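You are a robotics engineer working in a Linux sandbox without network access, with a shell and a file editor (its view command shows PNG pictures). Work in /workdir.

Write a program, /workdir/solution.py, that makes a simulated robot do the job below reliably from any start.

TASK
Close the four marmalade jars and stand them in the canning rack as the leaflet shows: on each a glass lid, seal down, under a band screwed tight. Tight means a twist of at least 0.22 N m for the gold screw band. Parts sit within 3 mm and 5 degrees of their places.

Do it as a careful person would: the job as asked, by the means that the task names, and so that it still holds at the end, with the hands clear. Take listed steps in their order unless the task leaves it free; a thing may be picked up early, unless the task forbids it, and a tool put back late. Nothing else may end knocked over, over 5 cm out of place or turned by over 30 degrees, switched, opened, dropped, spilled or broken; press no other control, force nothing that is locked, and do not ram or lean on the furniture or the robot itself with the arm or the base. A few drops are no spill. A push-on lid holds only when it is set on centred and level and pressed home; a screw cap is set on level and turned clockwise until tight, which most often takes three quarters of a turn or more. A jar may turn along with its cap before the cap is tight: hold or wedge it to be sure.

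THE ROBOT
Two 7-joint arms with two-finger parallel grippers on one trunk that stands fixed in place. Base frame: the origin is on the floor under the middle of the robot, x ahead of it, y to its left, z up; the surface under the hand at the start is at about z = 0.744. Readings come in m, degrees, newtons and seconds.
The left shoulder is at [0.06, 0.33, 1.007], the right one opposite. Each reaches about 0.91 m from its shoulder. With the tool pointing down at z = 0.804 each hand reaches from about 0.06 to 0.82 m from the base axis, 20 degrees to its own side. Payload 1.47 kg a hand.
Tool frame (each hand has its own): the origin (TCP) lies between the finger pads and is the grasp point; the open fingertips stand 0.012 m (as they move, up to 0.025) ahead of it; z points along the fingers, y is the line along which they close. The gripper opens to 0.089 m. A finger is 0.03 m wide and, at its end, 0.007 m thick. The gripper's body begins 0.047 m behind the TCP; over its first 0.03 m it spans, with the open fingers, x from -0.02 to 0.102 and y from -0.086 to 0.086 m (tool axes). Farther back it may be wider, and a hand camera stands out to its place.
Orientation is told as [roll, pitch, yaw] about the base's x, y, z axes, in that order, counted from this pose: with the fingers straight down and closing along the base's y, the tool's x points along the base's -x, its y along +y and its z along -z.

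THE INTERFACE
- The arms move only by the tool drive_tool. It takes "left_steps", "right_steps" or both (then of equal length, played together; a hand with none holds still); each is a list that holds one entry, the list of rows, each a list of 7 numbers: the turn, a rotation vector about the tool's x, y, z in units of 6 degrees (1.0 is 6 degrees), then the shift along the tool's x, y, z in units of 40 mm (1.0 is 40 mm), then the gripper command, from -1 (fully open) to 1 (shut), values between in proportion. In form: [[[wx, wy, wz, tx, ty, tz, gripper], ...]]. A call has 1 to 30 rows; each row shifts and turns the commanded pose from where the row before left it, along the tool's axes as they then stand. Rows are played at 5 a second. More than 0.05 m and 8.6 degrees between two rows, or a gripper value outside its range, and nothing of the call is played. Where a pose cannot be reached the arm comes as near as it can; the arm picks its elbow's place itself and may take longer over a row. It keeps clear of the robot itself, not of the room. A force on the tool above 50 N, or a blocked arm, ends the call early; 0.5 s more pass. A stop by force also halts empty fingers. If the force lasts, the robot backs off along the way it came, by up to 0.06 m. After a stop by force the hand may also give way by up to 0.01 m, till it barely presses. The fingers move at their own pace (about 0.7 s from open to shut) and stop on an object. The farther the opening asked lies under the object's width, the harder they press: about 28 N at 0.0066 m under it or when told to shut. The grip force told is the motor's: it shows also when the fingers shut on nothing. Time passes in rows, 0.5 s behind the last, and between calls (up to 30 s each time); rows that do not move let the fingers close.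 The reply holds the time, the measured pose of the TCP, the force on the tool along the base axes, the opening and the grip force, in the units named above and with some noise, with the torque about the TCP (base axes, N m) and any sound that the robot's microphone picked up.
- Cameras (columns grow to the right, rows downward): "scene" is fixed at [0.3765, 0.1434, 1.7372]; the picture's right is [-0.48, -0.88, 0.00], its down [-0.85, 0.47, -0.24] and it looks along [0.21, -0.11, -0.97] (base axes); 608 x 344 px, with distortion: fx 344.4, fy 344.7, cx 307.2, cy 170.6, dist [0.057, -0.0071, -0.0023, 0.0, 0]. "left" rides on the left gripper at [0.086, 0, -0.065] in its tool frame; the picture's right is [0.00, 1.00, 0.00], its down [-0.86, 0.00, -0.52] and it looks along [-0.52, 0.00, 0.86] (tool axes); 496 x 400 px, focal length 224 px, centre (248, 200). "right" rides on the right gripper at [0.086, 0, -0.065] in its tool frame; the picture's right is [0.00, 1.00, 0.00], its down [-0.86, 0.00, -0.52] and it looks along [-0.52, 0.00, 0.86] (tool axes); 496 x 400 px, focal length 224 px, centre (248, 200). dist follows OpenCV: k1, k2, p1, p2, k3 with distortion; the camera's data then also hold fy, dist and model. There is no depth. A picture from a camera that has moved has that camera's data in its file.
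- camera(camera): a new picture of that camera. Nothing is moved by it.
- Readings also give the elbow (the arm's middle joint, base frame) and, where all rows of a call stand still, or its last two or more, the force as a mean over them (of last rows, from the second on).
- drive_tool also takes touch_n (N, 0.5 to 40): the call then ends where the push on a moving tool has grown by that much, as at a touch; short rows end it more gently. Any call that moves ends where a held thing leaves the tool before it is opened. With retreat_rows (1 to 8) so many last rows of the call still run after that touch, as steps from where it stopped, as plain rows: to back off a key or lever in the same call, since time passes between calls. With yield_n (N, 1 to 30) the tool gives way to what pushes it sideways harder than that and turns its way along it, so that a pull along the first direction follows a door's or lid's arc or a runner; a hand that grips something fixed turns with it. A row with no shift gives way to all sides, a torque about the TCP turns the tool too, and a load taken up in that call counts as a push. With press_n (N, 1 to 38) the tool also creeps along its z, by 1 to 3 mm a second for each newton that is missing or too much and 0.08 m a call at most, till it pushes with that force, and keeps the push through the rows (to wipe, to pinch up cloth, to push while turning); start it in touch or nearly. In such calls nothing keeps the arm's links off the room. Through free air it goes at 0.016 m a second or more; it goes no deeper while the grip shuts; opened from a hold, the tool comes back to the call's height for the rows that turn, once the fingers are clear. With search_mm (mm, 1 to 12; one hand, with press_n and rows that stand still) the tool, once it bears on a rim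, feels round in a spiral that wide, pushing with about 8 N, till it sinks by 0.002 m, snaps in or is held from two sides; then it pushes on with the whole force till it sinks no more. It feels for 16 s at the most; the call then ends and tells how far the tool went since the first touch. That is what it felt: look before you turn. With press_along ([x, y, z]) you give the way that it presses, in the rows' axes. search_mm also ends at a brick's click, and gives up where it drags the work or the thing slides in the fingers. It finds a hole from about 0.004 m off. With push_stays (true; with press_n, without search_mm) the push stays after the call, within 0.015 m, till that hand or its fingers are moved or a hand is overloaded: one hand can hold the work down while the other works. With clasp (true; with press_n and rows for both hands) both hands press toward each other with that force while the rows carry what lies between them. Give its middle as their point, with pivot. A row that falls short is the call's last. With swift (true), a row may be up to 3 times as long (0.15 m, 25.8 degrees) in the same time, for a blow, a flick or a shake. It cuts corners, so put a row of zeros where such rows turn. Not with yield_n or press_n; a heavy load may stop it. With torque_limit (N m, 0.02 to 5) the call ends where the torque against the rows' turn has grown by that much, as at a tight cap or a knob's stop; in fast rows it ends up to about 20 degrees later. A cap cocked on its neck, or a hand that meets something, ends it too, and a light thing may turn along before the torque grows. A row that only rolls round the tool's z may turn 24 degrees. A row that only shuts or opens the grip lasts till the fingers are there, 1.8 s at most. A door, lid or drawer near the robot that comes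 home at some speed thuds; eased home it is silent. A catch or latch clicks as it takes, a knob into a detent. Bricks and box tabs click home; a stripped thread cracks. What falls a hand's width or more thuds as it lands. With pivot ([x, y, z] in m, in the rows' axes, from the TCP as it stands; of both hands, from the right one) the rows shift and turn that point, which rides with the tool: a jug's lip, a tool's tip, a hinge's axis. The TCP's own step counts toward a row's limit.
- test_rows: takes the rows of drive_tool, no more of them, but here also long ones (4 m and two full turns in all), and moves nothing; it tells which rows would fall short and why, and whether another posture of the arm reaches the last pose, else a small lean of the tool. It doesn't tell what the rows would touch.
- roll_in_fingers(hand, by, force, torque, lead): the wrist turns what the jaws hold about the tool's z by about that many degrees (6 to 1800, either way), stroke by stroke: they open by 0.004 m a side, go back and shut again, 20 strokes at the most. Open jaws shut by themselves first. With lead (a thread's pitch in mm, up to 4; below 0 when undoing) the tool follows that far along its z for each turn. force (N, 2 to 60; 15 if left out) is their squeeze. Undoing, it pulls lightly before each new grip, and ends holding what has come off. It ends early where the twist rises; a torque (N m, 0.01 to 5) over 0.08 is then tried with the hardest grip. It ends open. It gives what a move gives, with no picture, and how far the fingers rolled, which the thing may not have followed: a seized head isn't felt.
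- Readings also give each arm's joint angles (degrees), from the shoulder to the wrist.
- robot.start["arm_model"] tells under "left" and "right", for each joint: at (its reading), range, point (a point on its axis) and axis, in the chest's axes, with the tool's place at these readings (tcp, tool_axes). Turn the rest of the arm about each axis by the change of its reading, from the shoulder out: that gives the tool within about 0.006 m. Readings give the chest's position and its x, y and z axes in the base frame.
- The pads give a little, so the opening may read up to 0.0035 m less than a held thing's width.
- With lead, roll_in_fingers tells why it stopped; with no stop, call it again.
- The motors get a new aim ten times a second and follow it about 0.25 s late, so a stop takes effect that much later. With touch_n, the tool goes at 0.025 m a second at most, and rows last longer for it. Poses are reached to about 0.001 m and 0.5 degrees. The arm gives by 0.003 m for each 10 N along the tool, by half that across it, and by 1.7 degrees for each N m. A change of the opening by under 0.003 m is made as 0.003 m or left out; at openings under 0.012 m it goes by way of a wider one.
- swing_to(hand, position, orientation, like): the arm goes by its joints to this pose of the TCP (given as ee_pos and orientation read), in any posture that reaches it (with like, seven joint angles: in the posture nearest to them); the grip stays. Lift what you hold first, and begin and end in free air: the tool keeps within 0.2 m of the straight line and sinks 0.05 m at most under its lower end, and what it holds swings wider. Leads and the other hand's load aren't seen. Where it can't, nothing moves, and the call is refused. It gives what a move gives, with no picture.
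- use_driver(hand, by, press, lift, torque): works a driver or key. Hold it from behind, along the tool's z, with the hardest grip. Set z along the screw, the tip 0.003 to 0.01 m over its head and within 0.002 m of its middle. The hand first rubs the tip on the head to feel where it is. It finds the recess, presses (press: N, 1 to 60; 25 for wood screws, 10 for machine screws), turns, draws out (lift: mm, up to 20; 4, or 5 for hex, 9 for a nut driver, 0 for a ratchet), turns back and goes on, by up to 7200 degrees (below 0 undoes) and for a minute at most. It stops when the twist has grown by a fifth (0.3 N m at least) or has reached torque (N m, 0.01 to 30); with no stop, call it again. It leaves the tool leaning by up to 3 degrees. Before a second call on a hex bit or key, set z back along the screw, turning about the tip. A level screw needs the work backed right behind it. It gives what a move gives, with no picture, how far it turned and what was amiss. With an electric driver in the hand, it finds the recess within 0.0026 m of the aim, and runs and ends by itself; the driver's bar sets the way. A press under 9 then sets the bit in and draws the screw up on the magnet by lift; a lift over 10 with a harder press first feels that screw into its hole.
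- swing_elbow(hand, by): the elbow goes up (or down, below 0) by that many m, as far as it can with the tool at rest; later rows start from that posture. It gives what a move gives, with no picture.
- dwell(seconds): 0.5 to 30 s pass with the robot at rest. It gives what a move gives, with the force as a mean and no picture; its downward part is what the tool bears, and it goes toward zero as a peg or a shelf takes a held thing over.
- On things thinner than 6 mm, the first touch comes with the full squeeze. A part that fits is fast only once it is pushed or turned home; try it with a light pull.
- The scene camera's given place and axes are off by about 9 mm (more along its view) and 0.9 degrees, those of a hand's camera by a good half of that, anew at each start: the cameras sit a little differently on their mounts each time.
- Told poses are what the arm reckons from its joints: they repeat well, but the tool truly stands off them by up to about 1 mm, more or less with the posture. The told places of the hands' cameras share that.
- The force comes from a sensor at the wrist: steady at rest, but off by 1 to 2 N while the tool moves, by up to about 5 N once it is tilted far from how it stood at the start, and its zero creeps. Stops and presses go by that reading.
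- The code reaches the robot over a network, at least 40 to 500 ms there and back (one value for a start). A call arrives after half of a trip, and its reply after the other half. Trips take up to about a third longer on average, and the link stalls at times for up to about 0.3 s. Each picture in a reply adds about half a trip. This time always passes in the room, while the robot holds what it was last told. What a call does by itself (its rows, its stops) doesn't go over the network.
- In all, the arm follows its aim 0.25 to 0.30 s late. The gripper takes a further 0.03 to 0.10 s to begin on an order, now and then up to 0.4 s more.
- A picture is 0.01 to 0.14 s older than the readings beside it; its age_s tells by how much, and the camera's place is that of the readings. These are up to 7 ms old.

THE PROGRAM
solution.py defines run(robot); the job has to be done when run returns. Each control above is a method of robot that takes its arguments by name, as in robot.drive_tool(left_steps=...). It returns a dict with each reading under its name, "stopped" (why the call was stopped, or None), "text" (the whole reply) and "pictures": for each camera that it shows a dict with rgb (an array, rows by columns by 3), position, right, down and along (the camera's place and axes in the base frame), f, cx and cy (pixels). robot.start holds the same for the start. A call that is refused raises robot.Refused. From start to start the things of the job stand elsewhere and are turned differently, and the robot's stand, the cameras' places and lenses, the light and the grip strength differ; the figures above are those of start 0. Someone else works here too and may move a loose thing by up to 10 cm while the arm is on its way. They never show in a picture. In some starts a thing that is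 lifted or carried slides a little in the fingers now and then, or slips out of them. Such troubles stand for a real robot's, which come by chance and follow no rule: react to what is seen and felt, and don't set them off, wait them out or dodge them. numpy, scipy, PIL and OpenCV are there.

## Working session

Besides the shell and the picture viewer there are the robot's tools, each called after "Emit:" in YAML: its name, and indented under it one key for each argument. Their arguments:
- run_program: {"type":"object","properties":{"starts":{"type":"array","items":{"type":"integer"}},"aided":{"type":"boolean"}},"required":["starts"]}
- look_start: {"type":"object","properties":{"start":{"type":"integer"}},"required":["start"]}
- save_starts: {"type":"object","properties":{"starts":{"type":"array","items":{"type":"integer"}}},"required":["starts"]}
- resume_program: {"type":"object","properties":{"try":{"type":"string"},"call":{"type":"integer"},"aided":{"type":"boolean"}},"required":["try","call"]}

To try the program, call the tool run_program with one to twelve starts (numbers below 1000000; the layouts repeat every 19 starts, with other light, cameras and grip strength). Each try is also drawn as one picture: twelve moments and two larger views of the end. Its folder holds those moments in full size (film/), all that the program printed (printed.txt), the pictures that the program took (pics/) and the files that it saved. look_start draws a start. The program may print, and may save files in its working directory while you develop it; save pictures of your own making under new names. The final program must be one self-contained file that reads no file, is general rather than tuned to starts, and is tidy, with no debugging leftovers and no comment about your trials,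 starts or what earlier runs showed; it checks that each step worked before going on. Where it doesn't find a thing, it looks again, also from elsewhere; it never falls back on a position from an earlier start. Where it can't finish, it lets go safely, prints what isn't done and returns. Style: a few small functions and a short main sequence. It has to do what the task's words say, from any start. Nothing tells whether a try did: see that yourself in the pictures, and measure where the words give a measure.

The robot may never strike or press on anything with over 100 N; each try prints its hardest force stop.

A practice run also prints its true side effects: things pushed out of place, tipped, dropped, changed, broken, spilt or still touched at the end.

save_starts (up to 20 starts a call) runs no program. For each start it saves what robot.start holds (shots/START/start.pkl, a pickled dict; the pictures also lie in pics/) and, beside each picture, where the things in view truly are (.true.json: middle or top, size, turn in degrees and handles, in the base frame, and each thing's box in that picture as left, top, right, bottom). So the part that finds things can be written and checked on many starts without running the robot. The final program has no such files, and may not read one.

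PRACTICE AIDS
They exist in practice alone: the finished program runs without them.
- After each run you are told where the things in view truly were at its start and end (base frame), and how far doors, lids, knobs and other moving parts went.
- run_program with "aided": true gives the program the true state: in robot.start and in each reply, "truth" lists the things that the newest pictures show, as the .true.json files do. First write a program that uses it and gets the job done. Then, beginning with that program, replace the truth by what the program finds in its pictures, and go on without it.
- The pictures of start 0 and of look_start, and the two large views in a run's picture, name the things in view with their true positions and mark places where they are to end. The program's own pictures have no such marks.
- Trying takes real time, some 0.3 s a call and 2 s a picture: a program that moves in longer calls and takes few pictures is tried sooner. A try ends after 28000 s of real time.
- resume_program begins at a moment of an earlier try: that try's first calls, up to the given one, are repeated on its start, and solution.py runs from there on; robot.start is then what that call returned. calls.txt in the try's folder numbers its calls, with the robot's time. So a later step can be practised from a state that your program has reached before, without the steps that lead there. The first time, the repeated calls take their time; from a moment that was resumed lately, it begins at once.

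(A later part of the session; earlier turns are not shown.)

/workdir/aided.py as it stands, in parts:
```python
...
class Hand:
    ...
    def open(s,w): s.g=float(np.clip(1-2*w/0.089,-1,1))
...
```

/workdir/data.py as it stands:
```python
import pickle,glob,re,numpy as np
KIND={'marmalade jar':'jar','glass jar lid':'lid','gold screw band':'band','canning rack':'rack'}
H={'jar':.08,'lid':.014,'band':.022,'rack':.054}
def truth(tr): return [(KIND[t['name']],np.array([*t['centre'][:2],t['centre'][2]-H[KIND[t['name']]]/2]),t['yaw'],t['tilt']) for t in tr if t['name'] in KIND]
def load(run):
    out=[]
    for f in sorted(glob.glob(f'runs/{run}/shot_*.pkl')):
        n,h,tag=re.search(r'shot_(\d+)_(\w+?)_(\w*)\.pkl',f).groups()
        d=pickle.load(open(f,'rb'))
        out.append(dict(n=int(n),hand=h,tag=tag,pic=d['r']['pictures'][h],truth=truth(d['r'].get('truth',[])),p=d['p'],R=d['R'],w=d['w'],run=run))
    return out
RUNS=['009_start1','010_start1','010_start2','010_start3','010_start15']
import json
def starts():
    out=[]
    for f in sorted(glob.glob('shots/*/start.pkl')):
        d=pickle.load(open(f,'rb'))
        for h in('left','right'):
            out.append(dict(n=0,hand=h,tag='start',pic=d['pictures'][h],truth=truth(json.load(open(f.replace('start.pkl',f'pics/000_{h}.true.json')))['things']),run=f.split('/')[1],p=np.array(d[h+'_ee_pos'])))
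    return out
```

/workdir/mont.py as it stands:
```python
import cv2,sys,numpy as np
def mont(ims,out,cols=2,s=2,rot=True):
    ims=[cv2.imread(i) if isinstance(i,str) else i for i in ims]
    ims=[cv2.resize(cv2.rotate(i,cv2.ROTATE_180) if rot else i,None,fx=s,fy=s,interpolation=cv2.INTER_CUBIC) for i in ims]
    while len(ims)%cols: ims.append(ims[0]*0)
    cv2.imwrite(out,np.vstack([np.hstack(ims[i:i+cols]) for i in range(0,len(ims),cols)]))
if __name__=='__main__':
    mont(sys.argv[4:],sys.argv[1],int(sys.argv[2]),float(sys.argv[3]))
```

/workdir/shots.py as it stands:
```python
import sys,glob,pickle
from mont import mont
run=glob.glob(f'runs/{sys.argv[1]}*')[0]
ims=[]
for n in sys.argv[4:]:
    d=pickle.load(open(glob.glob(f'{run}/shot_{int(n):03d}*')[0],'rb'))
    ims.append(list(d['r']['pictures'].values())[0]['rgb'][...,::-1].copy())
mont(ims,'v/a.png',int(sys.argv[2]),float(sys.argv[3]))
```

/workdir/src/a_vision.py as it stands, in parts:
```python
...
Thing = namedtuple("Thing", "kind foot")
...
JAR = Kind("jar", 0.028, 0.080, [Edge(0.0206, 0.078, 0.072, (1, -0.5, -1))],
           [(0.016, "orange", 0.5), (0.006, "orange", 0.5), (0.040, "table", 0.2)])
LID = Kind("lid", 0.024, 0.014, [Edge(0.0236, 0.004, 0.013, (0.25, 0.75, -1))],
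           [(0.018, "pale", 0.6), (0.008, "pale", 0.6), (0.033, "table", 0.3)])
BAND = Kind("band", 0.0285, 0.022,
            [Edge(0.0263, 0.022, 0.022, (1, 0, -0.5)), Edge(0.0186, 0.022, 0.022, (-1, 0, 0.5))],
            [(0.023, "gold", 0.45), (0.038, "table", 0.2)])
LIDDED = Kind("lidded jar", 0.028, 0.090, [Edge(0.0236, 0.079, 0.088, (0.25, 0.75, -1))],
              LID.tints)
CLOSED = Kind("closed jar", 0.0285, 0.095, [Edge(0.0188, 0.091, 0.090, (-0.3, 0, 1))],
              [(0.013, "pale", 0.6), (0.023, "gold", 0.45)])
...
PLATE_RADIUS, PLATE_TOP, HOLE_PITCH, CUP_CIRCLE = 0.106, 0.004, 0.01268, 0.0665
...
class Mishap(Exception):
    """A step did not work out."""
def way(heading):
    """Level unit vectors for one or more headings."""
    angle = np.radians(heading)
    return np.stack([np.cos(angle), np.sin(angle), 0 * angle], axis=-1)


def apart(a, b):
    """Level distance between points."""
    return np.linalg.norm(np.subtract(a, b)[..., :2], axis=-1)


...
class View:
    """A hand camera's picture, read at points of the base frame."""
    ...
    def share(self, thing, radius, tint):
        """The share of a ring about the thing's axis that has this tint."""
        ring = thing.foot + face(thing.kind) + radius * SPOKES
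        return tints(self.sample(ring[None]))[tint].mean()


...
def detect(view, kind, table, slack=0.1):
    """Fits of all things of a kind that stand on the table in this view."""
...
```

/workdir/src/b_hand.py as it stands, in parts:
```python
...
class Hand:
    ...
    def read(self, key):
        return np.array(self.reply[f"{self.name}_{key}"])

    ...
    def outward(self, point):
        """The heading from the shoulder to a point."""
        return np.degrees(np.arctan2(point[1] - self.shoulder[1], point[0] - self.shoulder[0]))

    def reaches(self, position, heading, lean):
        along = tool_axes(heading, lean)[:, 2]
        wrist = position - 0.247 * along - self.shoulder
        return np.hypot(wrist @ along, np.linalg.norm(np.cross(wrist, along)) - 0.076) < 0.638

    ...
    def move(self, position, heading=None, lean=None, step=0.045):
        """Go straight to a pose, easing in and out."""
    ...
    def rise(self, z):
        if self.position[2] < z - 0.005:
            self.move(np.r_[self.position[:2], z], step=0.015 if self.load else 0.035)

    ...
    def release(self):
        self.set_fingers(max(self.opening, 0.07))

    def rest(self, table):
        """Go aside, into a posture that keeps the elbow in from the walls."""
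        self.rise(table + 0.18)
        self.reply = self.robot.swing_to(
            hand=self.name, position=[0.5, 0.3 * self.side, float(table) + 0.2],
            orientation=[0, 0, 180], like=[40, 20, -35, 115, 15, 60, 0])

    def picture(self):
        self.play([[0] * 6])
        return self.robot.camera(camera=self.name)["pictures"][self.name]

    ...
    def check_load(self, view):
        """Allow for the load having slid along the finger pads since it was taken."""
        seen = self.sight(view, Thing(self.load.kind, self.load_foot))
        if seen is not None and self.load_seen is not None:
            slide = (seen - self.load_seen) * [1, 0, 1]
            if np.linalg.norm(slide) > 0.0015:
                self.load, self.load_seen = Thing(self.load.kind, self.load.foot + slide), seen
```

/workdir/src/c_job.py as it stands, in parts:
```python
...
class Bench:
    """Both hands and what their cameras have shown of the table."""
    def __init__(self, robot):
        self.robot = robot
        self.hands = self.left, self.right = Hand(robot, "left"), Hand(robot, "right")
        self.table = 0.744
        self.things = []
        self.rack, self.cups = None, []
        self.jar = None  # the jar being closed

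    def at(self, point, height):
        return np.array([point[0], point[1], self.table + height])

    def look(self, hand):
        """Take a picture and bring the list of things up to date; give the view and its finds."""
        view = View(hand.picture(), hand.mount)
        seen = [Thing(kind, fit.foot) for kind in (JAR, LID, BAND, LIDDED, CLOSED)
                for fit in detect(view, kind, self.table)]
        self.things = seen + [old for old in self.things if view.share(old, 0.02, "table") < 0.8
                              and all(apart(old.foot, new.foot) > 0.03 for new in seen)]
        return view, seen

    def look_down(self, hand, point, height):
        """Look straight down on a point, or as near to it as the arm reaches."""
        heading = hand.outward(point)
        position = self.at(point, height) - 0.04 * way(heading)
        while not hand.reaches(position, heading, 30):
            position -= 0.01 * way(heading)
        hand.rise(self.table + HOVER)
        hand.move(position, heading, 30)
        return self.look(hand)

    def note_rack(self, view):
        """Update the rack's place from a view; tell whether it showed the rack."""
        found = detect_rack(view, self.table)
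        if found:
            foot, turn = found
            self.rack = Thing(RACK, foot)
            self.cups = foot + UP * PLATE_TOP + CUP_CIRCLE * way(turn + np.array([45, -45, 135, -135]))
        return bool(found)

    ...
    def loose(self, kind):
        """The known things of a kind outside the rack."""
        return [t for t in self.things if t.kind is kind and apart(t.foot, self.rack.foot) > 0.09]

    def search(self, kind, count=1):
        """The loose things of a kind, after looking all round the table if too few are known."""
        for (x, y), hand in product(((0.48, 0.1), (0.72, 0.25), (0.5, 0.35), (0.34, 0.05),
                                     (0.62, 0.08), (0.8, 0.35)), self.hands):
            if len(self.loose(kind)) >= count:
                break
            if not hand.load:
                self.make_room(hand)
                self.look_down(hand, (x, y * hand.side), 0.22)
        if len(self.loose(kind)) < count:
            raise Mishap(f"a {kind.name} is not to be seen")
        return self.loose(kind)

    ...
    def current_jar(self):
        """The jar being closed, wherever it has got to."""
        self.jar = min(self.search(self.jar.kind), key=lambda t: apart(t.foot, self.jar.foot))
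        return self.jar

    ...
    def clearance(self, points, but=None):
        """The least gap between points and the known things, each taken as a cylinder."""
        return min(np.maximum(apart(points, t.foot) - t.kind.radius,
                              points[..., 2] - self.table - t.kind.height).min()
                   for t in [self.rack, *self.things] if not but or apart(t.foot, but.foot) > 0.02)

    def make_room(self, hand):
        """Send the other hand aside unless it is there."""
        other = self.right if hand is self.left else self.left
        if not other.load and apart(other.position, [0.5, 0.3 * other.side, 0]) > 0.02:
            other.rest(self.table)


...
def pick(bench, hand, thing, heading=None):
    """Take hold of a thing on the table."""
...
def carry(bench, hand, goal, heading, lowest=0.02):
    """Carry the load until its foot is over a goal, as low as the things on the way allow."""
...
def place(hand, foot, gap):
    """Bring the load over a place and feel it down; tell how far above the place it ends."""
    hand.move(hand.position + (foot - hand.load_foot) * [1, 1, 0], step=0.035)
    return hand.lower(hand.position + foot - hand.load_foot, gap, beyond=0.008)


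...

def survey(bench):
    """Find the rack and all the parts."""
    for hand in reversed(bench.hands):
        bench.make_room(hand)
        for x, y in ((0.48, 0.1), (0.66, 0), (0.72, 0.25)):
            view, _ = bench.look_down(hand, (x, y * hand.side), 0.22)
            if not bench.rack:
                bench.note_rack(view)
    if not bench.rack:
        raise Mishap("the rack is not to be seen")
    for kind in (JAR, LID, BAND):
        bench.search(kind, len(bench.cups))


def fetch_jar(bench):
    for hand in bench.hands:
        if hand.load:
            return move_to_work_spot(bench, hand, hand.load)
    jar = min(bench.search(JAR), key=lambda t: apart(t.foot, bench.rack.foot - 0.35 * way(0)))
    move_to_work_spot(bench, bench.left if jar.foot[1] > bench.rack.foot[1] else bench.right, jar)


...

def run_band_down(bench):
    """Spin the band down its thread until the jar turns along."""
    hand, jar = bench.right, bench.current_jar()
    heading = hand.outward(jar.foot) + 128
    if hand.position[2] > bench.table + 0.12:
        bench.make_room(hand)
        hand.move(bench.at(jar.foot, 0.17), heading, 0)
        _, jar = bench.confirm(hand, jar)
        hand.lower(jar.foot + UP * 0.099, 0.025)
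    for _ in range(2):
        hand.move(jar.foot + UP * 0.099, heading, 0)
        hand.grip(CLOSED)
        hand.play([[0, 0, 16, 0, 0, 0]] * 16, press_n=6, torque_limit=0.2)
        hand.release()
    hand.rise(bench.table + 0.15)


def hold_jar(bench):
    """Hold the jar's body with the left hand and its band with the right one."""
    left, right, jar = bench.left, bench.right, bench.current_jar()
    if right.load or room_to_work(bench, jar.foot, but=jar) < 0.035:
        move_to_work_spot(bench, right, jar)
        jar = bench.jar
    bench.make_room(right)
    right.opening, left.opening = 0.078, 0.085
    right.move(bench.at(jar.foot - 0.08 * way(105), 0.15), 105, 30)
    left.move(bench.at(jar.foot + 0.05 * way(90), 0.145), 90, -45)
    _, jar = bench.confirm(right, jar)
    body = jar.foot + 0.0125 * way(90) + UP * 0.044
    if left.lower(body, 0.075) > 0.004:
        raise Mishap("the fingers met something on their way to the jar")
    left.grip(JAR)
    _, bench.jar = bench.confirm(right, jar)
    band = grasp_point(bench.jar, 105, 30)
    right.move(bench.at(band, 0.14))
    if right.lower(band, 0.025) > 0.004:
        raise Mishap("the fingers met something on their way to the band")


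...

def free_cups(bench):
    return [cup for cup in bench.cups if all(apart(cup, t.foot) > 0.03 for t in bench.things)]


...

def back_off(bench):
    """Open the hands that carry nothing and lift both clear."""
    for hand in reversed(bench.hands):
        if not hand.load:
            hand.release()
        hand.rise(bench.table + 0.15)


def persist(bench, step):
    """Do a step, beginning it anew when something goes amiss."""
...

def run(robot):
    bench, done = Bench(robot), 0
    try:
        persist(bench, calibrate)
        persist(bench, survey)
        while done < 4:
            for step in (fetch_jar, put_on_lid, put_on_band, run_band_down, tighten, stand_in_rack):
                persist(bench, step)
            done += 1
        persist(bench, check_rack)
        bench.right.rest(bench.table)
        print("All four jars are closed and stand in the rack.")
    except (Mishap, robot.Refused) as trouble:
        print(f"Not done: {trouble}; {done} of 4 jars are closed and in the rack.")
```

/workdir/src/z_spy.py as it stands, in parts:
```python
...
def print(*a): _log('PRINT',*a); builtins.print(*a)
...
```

```bash
cd /workdir && cat > chk.py <<'E'
import sys,time; sys.path.insert(0,'src')
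from data import *
from a_vision import *
import collections
from numpy import array
np.set_printoptions(precision=3,suppress=True,linewidth=200)
KS=(JAR,LID,BAND,LIDDED,CLOSED)
def standing(s,T):
    out=[]
    for k,p,_,_ in s['truth']:
        if k=='rack' or p[2]>T+.007: continue
        n=len([t for t in s['truth'] if apart(t[1],p)<.005 and t[1][2]<T+.09])
        out.append(({'lid':LID,'band':BAND}.get(k) or [JAR,LIDDED,CLOSED][n-1],p))
    return out
def cal(r):
    l=[l for l in open(f'runs/{r}/log.txt') if l.startswith('CALIB')][-1]
    a,b,T=[np.array(x)/1e3 for x in eval(l[12:])]
    return {'left':a,'right':b},float(T)
if __name__=='__main__':
  D=collections.defaultdict(list)
  for r in [g[5:] for a in sys.argv[1:] for g in sorted(glob.glob(f'runs/{a}*'))]:
    S=load(r); M,T=cal(r)
    for s in S:
        if 'take' in s['tag']: continue
        v=View(s['pic'],M[s['hand']]); tr=standing(s,T)
        for k in KS:
            F=detect(v,k,T)
            for f in F:
                c=[p for kk,p in tr if kk is k and apart(p,f.foot)<.007]
                if not c: print(r,'FALSE',s['n'],s['tag'],k.name,f.foot,array(f[1:]),array([v.share(Thing(k,f.foot),a*f.scale,b) for a,b,_ in k.tints]))
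                elif 'confirm' in s['tag'] and apart(f.foot,s['p'])<(.09 if k.height>.05 else .02): D[s['tag'],k.name].append([apart(c[0],f.foot)*1e3,f.scale,f.quality,*[v.share(Thing(k,f.foot),a*f.scale,b) for a,b,_ in k.tints]])
  np.set_printoptions(precision=2)
  for k,a in sorted(D.items()): print(k,len(a),*np.percentile(a,[0,50,100],axis=0).T)
E
export OMP_NUM_THREADS=1; python3 chk.py 012; grep -A40 "^LOOK 29" runs/012_start3/log.txt | cut -c1-190 | sed 's/ey.*[0-9]\]//' | head -60
```

```text
('fetchjar_movetoworkspot_pick_confirm_look', 'jar') 8 [0.67 1.13 1.51] [1.   1.01 1.05] [0.9  0.98 1.  ] [1. 1. 1.] [1. 1. 1.] [0.88 1.   1.  ]
('putonband_setonjar_confirm_look', 'lidded jar') 8 [0.27 0.91 1.27] [1. 1. 1.] [0.75 0.81 0.87] [1. 1. 1.] [1. 1. 1.] [1. 1. 1.]
('putonband_setonjar_pick_confirm_look', 'band') 8 [0.26 0.58 0.97] [1. 1. 1.] [0.99 1.   1.  ] [1. 1. 1.] [1. 1. 1.]
('putonlid_setonjar_confirm_look', 'jar') 8 [0.08 0.49 1.16] [1.   1.01 1.01] [0.82 0.88 0.92] [1. 1. 1.] [1. 1. 1.] [0.95 1.   1.  ]
('putonlid_setonjar_pick_confirm_look', 'lid') 8 [0.34 0.57 1.25] [0.99 1.   1.  ] [0.95 0.98 1.  ] [1. 1. 1.] [1. 1. 1.] [1. 1. 1.]
('tighten_holdjar_confirm_look', 'closed jar') 16 [0.31 1.14 1.72] [0.97 0.99 1.  ] [0.93 0.98 1.  ] [1. 1. 1.] [1. 1. 1.]
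LOOK 29 tighten.take (' jar', [0.373, 0.067, 0.772], -137.0, 0) (' lid', [0.374, 0.067, 0.814], -161.0, 0) ('band', [0.373, 0.067, 0.812], 111.0, 0)
r 266.8 tighten.take.grip.set_fingers [0.3725, 0.0616, 0.8247] [-0.2, 30.2, -95.2] F [-0.2, -0.3, -0.4] Tz -0.4 0.35 w 0.0568   
SIGHT ('closed jar', array([-41.8,   0.6,  82.1]), array([-42.1,   0. ,  81.5]), array([ 0. , -0.3, 27.4]))
l 268.0 tighten.set_fingers [0.3729, 0.0792, 0.7774] [0.0, -44.9, -90.9] F [0.5, 0.3, -0.3] Tz -0.02 -0.05 w 0.0851   
l 269.6 tighten.move [0.3737, 0.1264, 0.863] [0.0, -44.9, -90.9] F [0.2, 0.0, -0.2] Tz 0.0 -0.07 w 0.0851   
l 271.0 stand_in_rack.make_room.rest.rise.move [0.3742, 0.1266, 0.9137] [0.0, -44.9, -90.9] F [0.6, 0.6, -0.5] Tz -0.03 -0.09 w 0.0851   
l 273.0 stand_in_rack.make_room.rest [0.5005, 0.3005, 0.9329] [0.1, 0.0, 179.9] F [-0.4, 0.5, 0.3] Tz 0.01 -0.05 w 0.0851   
r 274.8 stand_in_rack.carry.move [0.3728, 0.0616, 0.8949] [-0.2, 30.2, -95.8] F [-0.5, 0.1, -3.7] Tz 0.01 -0.07 w 0.0568   
r 277.6 stand_in_rack.carry.move [0.6688, -0.0247, 0.895] [-0.3, 30.1, -153.4] F [-0.1, 0.3, -3.4] Tz 0.01 0.01 w 0.0568   
r 278.5 stand_in_rack.look [0.6684, -0.0246, 0.8949] [-0.3, 30.1, -153.4] F [-0.4, 0.3, -3.6] Tz 0.0 -0.02 w 0.0568   
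LOOK 30 stand_in_rack.look ('rack', [0.683, -0.048, 0.76], -85.0, 0) (' jar', [0.673, -0.022, 0.843], 165.0, 0) (' lid', [0.674, -0.023, 0.885], 141.0, 0) ('band', [0.673, -0.022, 0.882], 53
SIGHT ('closed jar', array([-41.3,   0.6,  81.4]), array([-42.1,   0. ,  81.5]), array([-41.8,   0.6,  82.1]))
r 281.6 stand_in_rack.place.move [0.7216, 0.0008, 0.8945] [0.3, 30.5, -153.0] F [-0.4, 0.0, -3.9] Tz 0.0 0.02 w 0.0568   
r 282.8 stand_in_rack.place.lower.move [0.7205, 0.0013, 0.8714] [0.3, 30.5, -153.1] F [-0.2, 0.3, -3.5] Tz 0.01 0.0 w 0.0568   
r 284.1 stand_in_rack.place.lower.move [0.72, 0.0013, 0.8625] [-0.3, 30.5, -153.4] F [0.2, 0.5, -3.5] Tz 0.01 -0.01 w 0.0568   
r 287.4 stand_in_rack.place.lower [0.721, 0.0022, 0.8288] [-0.2, 30.5, -153.4] F [0.0, 0.2, -2.0] Tz 0.01 0.0 w 0.0568  stopped in row 14 (right hand):
PLACE ('closed jar', np.float64(0.1), array([725.4,   3.2, 737. ]), array([0.1, 1.5, 0.1]))
r 288.4 stand_in_rack.release.set_fingers [0.721, 0.0022, 0.829] [-0.2, 30.5, -153.3] F [-0.1, 0.3, 0.0] Tz 0.01 0.01 w 0.0695   
r 289.8 stand_in_rack.rise.move [0.721, 0.0021, 0.8829] [-0.2, 30.5, -153.3] F [-0.3, 0.4, -0.4] Tz 0.01 -0.02 w 0.0695   
r 291.1 fetch_jar.move_to_work_spot.pick.make_room.rest.rise.move [0.7206, 0.0019, 0.9134] [0.3, 30.4, -153.1] F [-0.2, 0.1, -0.5] Tz 0.01 0.01 w 0.0695 ey -0.17 [52, 42, -33, 84, 37, 32, -2
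r 293.5 fetch_jar.move_to_work_spot.pick.make_room.rest [0.4995, -0.2996, 0.9322] [-0.2, 0.0, -179.9] F [-0.1, 0.6, -0.3] Tz 0.01 0.0 w 0.0695   
l 295.8 fetch_jar.move_to_work_spot.pick.move [0.6853, 0.1577, 0.8673] [0.0, 29.8, 164.8] F [-0.6, 0.1, 0.4] Tz 0.05 0.0 w 0.0763   
l 296.6 fetch_jar.move_to_work_spot.pick.confirm.look [0.685, 0.1583, 0.8674] [0.0, 29.9, 164.8] F [-0.4, 0.2, 0.6] Tz 0.03 -0.01 w 0.0763   
LOOK 31 fetch_jar.move_to_work_spot.pick.confirm.look (' jar', [0.691, 0.157, 0.772], -107.0, 0)
l 298.7 fetch_jar.move_to_work_spot.pick.lower.move [0.6843, 0.1577, 0.8526] [0.0, 29.8, 164.8] F [-0.6, 0.4, 0.5] Tz 0.02 0.01 w 0.0763   
l 299.9 fetch_jar.move_to_work_spot.pick.lower.move [0.6854, 0.158, 0.8446] [0.0, 29.9, 164.8] F [-0.4, 0.2, 0.9] Tz 0.04 0.0 w 0.0763   
l 303.8 fetch_jar.move_to_work_spot.pick.lower [0.6854, 0.1573, 0.7998] [0.0, 29.9, 164.8] F [-1.2, 0.3, 0.9] Tz 0.04 0.01 w 0.0763   
l 304.6 fetch_jar.move_to_work_spot.pick.take [0.6854, 0.1574, 0.8002] [0.0, 29.9, 164.8] F [-1.3, 0.4, 0.5] Tz 0.04 0.0 w 0.0763   
LOOK 32 fetch_jar.move_to_work_spot.pick.take (' jar', [0.691, 0.157, 0.772], -107.0, 0)
l 306.5 fetch_jar.move_to_work_spot.pick.take.grip.set_fingers [0.6855, 0.1578, 0.8002] [0.1, 29.9, 164.9] F [-1.1, 0.7, 1.0] Tz 0.05 0.0 w 0.0561   
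SIGHT ('jar', array([-29.4,   0.1,  61.6]), array([-28.8,   0. ,  60.9]), array([-1. , -0.6, 28.2]))
l 307.9 fetch_jar.move_to_work_spot.carry.move [0.6847, 0.1576, 0.83] [0.0, 29.8, 164.8] F [-0.7, 0.2, -2.4] Tz 0.04 0.0 w 0.0561   
l 311.2 fetch_jar.move_to_work_spot.carry.move [0.3698, 0.0044, 0.8292] [-0.2, 30.1, 133.4] F [0.1, 0.3, -2.1] Tz 0.02 0.01 w 0.0561   
l 312.6 fetch_jar.move_to_work_spot.place.move [0.3684, 0.0039, 0.8294] [-0.1, 30.1, 133.4] F [0.1, 0.3, -2.7] Tz 0.01 0.0 w 0.0561   
l 313.8 fetch_jar.move_to_work_spot.place.lower.move [0.3688, 0.0032, 0.82] [-0.1, 30.1, 133.4] F [-0.3, 0.1, -2.6] Tz 0.05 0.0 w 0.0561   
l 315.0 fetch_jar.move_to_work_spot.place.lower.move [0.3691, 0.0043, 0.8129] [0.4, 29.8, 133.6] F [-0.4, 0.2, -2.4] Tz 0.04 0.01 w 0.0561   
l 316.8 fetch_jar.move_to_work_spot.place.lower [0.369, 0.0049, 0.8005] [0.4, 29.8, 133.6] F [-0.4, 0.2, -1.7] Tz 0.05 0.0 w 0.0561  stopped in row 6 (lef
PLACE ('jar', np.float64(0.3), array([372.8,   0. , 733. ]), array([-0.5,  0.8,  0.3]))
l 317.8 fetch_jar.move_to_work_spot.set_fingers [0.3694, 0.004, 0.8002] [0.4, 29.8, 133.6] F [-0.3, 0.2, 0.2] Tz 0.04 0.01 w 0.0803   
l 319.2 fetch_jar.move_to_work_spot.rise.move [0.3688, 0.0043, 0.8689] [-0.1, 30.0, 133.4] F [-0.1, 0.3, 0.1] Tz 0.02 0.01 w 0.0803   
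l 321.7 put_on_lid.set_on_jar.pick.move [0.5652, 0.1394, 0.8672] [0.2, 0.0, 84.4] F [-0.4, 0.1, 0.2] Tz 0.01 -0.01 w 0.0625   
```

```bash
cd /workdir && grep -B42 "^LOOK 29" runs/012_start3/log.txt | sed 's/ ey.*[0-9]\] / /; s/run_band_down/rbd/; s/tighten/t/; s/hold_jar/hj/' | cut -c1-170 ; grep -h TWIST runs/012*/log.txt | awk '{printf "%s ", $2}'
```

```text
r 193.0 put_on_band.set_on_jar.carry.move [0.3931, 0.0059, 0.8654] [-0.1, 0.0, -70.1] F [-0.1, 0.4, -0.2] Tz 0.01 -0.01 w 0.0563  
r 193.9 put_on_band.set_on_jar.confirm.look [0.3935, 0.0056, 0.8653] [-0.1, 0.0, -70.1] F [0.0, 0.2, -0.3] Tz 0.0 0.0 w 0.0563  
LOOK 26 put_on_band.set_on_jar.confirm.look (' jar', [0.374, 0.061, 0.772], -58.0, 0) (' lid', [0.374, 0.062, 0.814], -83.0, 0) ('band', [0.393, 0.005, 0.848], -77.0, 0)
SIGHT ('band', array([-0. ,  0.2, 27. ]), array([ 0.3, -0. , 27.3]), array([ 0. , -0.3, 27.4]))
r 196.4 put_on_band.set_on_jar.place.move [0.3738, 0.0618, 0.8651] [-0.1, 0.0, -70.1] F [-0.3, 0.0, -0.5] Tz 0.0 0.0 w 0.0563  
r 197.6 put_on_band.set_on_jar.place.lower.move [0.374, 0.0616, 0.8619] [-0.1, 0.0, -70.1] F [-0.5, 0.2, -0.2] Tz 0.0 -0.01 w 0.0563  
r 198.8 put_on_band.set_on_jar.place.lower.move [0.3741, 0.0617, 0.8537] [-0.1, 0.0, -70.1] F [-0.3, 0.2, -0.2] Tz 0.0 0.0 w 0.0563  
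r 201.2 put_on_band.set_on_jar.place.lower [0.374, 0.0613, 0.8341] [0.0, 0.0, -70.1] F [-0.1, -0.1, -0.2] Tz 0.0 -0.02 w 0.0563 stopped in row 9 (right hand): the force o
PLACE ('band', np.float64(-0.2), array([373.8,  62.2, 807. ]), array([ 0.1, -0.6, -0.2]))
r 202.2 put_on_band.set_on_jar.release.set_fingers [0.374, 0.0614, 0.8342] [0.0, 0.0, -70.1] F [-0.5, 0.1, 0.0] Tz 0.0 -0.01 w 0.0704  
r 205.2 rbd.move [0.3735, 0.0628, 0.8324] [0.1, -0.1, -0.4] F [-0.4, 0.2, -0.3] Tz 0.0 -0.01 w 0.0704  
r 206.9 rbd.grip.set_fingers [0.3734, 0.0623, 0.8324] [0.1, -0.1, -0.4] F [-0.3, -0.2, 0.0] Tz 0.0 -0.02 w 0.0552  
r 210.7 rbd [0.3751, 0.0632, 0.8296] [-0.3, 0.0, 103.6] F [0.7, -0.7, 5.3] Tz 0.0 0.02 w 0.0548  
r 212.1 rbd.release.set_fingers [0.3751, 0.0633, 0.8296] [-0.2, -0.1, 103.5] F [0.0, 0.3, -0.3] Tz 0.0 -0.01 w 0.07  
r 216.2 rbd.move [0.3724, 0.0622, 0.8272] [0.1, -0.1, -121.2] F [0.1, 0.1, -0.1] Tz 0.01 -0.01 w 0.07  
r 220.0 rbd.move [0.3724, 0.0621, 0.8288] [-0.2, 0.0, -0.5] F [-0.4, 0.3, -0.4] Tz 0.0 0.0 w 0.07  
r 221.7 rbd.grip.set_fingers [0.3727, 0.0616, 0.8292] [0.0, 0.1, -0.5] F [-1.0, 1.6, -0.3] Tz 0.01 -0.01 w 0.0568  
r 225.5 rbd [0.3721, 0.0641, 0.8265] [-0.3, -0.1, 103.4] F [-2.1, 2.2, 5.4] Tz 0.01 0.03 w 0.0568  
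r 227.0 rbd.release.set_fingers [0.372, 0.064, 0.8264] [-0.3, -0.1, 103.2] F [-0.2, 0.4, -0.4] Tz 0.01 0.0 w 0.0695  
r 228.4 rbd.rise.move [0.3724, 0.0618, 0.8798] [0.4, 0.1, 103.3] F [-0.1, 0.0, -0.3] Tz 0.01 -0.01 w 0.0695  
r 234.0 t.hj.move [0.3952, -0.0154, 0.8823] [0.0, 30.2, -75.0] F [-0.3, 0.3, -0.1] Tz 0.01 -0.05 w 0.0777  
l 237.7 t.hj.move [0.3733, 0.1123, 0.8776] [0.1, -44.9, -90.0] F [0.3, 0.0, -0.3] Tz 0.0 -0.05 w 0.0845  
r 238.5 t.hj.confirm.look [0.3948, -0.0152, 0.8822] [0.0, 30.1, -75.0] F [-0.2, 0.2, -0.4] Tz -0.02 -0.05 w 0.0777  
LOOK 27 t.hj.confirm.look
l 240.3 t.hj.lower.move [0.3718, 0.0777, 0.8604] [-0.1, -44.9, -90.1] F [0.7, 0.3, -0.4] Tz -0.05 -0.03 w 0.0845  
l 241.6 t.hj.lower.move [0.373, 0.0784, 0.8519] [-0.1, -44.9, -90.1] F [0.5, -0.1, -0.3] Tz -0.03 -0.06 w 0.0845  
l 247.2 t.hj.lower [0.3728, 0.0786, 0.7775] [-0.1, -44.9, -90.1] F [0.4, 0.1, -0.5] Tz 0.0 -0.04 w 0.0845  
l 249.0 t.hj.grip.set_fingers [0.373, 0.079, 0.7775] [0.0, -44.9, -90.3] F [1.0, -0.2, -0.3] Tz 0.0 -0.04 w 0.0561  
r 249.8 t.hj.confirm.look [0.3949, -0.0152, 0.8822] [0.0, 30.1, -75.0] F [-0.2, 0.0, -0.5] Tz 0.01 -0.05 w 0.0777  
LOOK 28 t.hj.confirm.look
r 252.1 t.hj.move [0.3756, 0.0622, 0.8733] [0.0, 30.1, -75.0] F [-0.5, 0.3, -0.1] Tz -0.02 -0.07 w 0.0777  
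r 253.3 t.hj.lower.move [0.3753, 0.0603, 0.858] [0.0, 30.1, -75.0] F [-0.3, 0.3, -0.4] Tz 0.02 -0.05 w 0.0777  
r 254.5 t.hj.lower.move [0.3745, 0.0616, 0.8503] [-0.1, 30.1, -75.0] F [-0.4, 0.3, -0.1] Tz 0.01 -0.06 w 0.0777  
r 256.9 t.hj.lower [0.3756, 0.0618, 0.8245] [-0.1, 30.1, -75.0] F [-0.2, 0.3, -0.2] Tz -0.01 -0.03 w 0.0777  
TWIST_ON_BAND -0.01
r 258.6 t.grip.set_fingers [0.3752, 0.0618, 0.8248] [-0.4, 30.2, -75.0] F [-3.2, 0.3, 0.5] Tz 0.07 -0.06 w 0.0568  
r 263.4 t.twist [0.3729, 0.0616, 0.8247] [-0.2, 30.2, -93.7] F [-1.6, 0.0, 0.0] Tz -0.1 0.07 w 0.0568 stopped in row 20 (right hand): the torque grew by the amount asked 
r 264.3 t.twist [0.3727, 0.0616, 0.8247] [-0.2, 30.2, -94.3] F [-0.4, 0.4, -0.2] Tz -0.26 0.22 w 0.0568  
TWIST_ON_BAND 0.24
r 265.1 t.twist [0.3725, 0.0616, 0.8247] [-0.2, 30.2, -95.0] F [-0.1, -0.4, -0.1] Tz -0.49 0.4 w 0.0568  
TWIST_ON_BAND 0.445
r 265.9 t.take [0.3725, 0.0616, 0.8247] [-0.2, 30.2, -95.1] F [-0.5, 0.0, -0.2] Tz -0.32 0.23 w 0.0568  
LOOK 29 t.take (' jar', [0.373, 0.067, 0.772], -137.0, 0) (' lid', [0.374, 0.067, 0.814], -161.0, 0) ('band', [0.373, 0.067, 0.812], 111.0, 0)
0.035 0.205 0.415 0.475 0.625 0.03 0.375 0.43 0.475 0.61 0.02 0.155 0.5 0.05 0.24 0.51 -0.01 0.24 0.445 -0.035 0.135 0.435 -0.02 0.21 0.38 0.37 0.215 0.18 0.195 0.205 0.275 0.45 0.0 0.31 0.355 0.43 0.61 
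```

```bash
cd /workdir && python3 shots.py 012_start3 4 0.95 20 22 25 27 28 29 30 67
```

```text
(no output)
```

View /workdir/v/a.png

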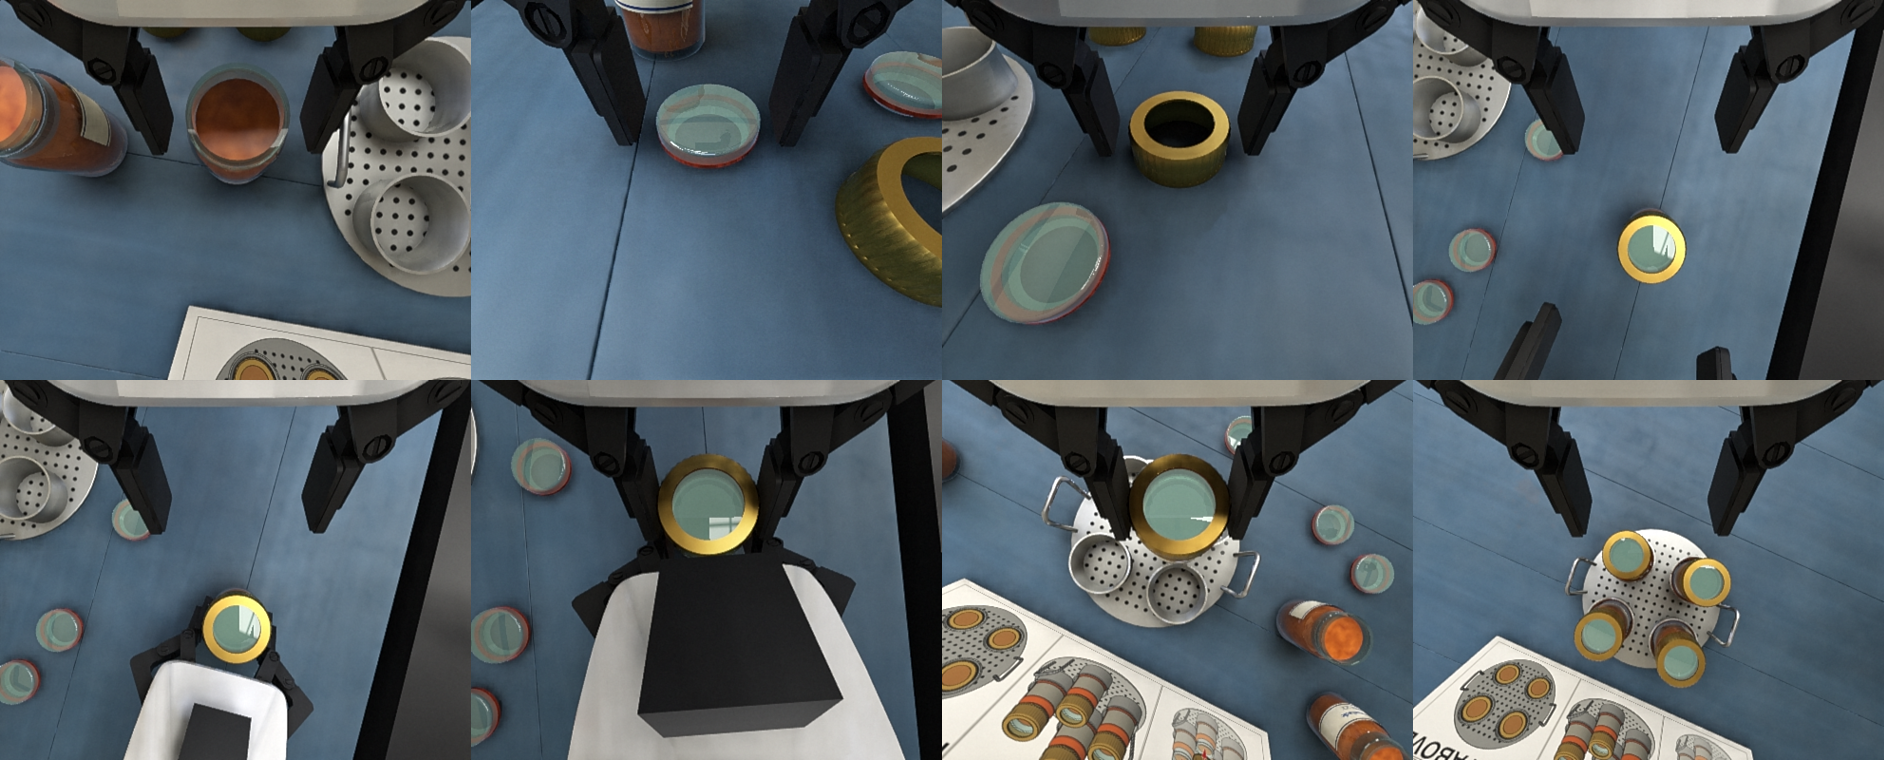

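```bash
cd /workdir && python3 - <<'E'
s=open('src/c_job.py').read()
def rep(a,b,n=1):
    global s
    assert s.count(a)>=1,a
    s=s.replace(a,b)
rep('''        self.things = []
        self.rack, self.cups = None, []
''','''        self.things = []  # the loose things on the table
        self.rack, self.cups, self.racked = None, [], 0
''')
rep('''for fit in detect(view, kind, self.table)]
''','''for fit in detect(view, kind, self.table) if apart(fit.foot, self.rack.foot) > PLATE_RADIUS]
''')
a=s.index('    def look_down'); b=s.index('    def note_rack')
s=s[:a]+'''    def hover(self, hand, point, height=0.22):
        """Bring a camera straight over a point, or as near to that as the arm reaches."""
        heading = hand.outward(point)
        position = self.at(point, height) - 0.04 * way(heading)
        while not hand.reaches(position, heading, 30):
            position -= 0.01 * way(heading)
        self.make_room(hand)
        hand.move(position, heading, 30)

'''+s[b:]
rep('''        """The known things of a kind outside the rack."""
        return [t for t in self.things if t.kind is kind and apart(t.foot, self.rack.foot) > 0.09]''','''        return [thing for thing in self.things if thing.kind is kind]''')
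rep('''                self.make_room(hand)
                self.look_down(hand, (x, y * hand.side), 0.22)
''','''                self.hover(hand, (x, y * hand.side))
                self.look(hand)
''')
rep('''        return min(np.maximum(apart''','''        things = [self.rack, *self.things, *(Thing(CLOSED, cup) for cup in self.cups[:self.racked])]
        return min(np.maximum(apart''')
rep("for t in [self.rack, *self.things] if not but","for t in things if not but")
a=s.index('def survey'); b=s.index('def fetch_jar')
s=s[:a]+'''def find_rack(bench):
    """Look down on the rack; tell for each cup whether a closed jar stands upright in it."""
    x, y = bench.rack.foot[:2] if bench.rack else (0.7, 0)
    for ahead, aside in ((-0.04, 0), (-0.1, 0.1), (-0.1, -0.1), (0.05, 0)):
        bench.hover(bench.right, (x + ahead, y + aside), 0.18)
        view = View(bench.right.picture(), bench.right.mount)
        if bench.note_rack(view):
            tops = detect(view, CLOSED, bench.table + PLATE_TOP, slack=0.04)
            return [any(apart(cup, top.foot) < 0.005 for top in tops) for cup in bench.cups]
    raise Mishap("the rack is not to be seen")


def find_parts(bench):
    for kind in (JAR, LID, BAND):
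        bench.search(kind, len(bench.cups))


'''+s[b:]
a=s.index('def free_cups'); b=s.index('def back_off')
s=s[:a]+'''def lower_into_cup(bench, hand):
    cup = bench.cups[bench.racked]
    heading = hand.outward(cup)
    bench.make_room(hand)
    carry(bench, hand, cup - 0.06 * way(heading), heading)
    view = View(hand.picture(), hand.mount)
    hand.check_load(view)
    if not bench.note_rack(view) or apart(cup, bench.cups[bench.racked]) > 0.015:
        raise Mishap("the rack is not where it was")
    if place(hand, bench.cups[bench.racked], 0.034) > 0.006:
        raise Mishap("the jar caught on the cup")
    hand.release()
    hand.rise(bench.table + 0.15)


def stand_in_rack(bench):
    """Stand the closed jar in the next cup, the far ones first."""
    if bench.right.load:
        lower_into_cup(bench, bench.right)
    if not find_rack(bench)[bench.racked]:
        pick(bench, bench.right, bench.current_jar())
        raise Mishap("the jar had to be taken again")
    bench.racked += 1


def finish(bench):
    if not all(find_rack(bench)):
        raise Mishap("not every cup shows a closed jar standing upright")
    bench.right.rest(bench.table)


'''+s[b:]
a=s.index('def run(robot)')
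s=s[:a]+'''def run(robot):
    bench = Bench(robot)
    one_jar = [fetch_jar, put_on_lid, put_on_band, run_band_down, tighten, stand_in_rack]
    try:
        for step in [calibrate, find_rack, find_parts, *one_jar * 4, finish]:
            persist(bench, step)
        print("All four jars are closed and stand in the rack.")
    except (Mishap, robot.Refused) as trouble:
        print(f"Not done: {trouble}; {bench.racked} of 4 jars are closed and in the rack.")
'''
open('src/c_job.py','w').write(s)
E
./mk z_spy
cat > S <<'E'
#!/usr/bin/env python3
import sys,glob,re,numpy as np
for r in [g for a in sys.argv[1:] for g in sorted(glob.glob(f'/workdir/runs/{a}*'))]:
    L=open(r+'/log.txt').read().split('\n'); print('==',r[14:],end=' ')
    ey=[float(m.group(1)) for l in L if l[:2]=='l ' and (m:=re.search(r' ey (\S+)',l))]
    pl={}
    for l in L:
        if m:=re.match(r"PLACE \('(.*?)', np.float64\((.*?)\)",l): pl.setdefault(m.group(1),[]).append(float(m.group(2)))
    print('ey',max(ey),{k[:4]:(min(v),max(v)) for k,v in pl.items()})
    for i,l in enumerate(L):
        if (l.startswith('PRINT') and 'All four' not in l) or 'Error' in l:
            p=[x for x in L[:i] if x[:2] in('l ','r ')][-1]; print('   ',i+1,l[6:120],'|',p[:110].split(' F ')[0])
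        elif l[:2] in('l ','r ') and l.endswith("']"): print('   ',i+1,l[:60],l[l.index("['"):][:200])
        elif l.startswith('SIGHT') and 'None' in l[:32]: print('   ',i+1,l[:50])
E
chmod +x S
```

```text
(no output)
```

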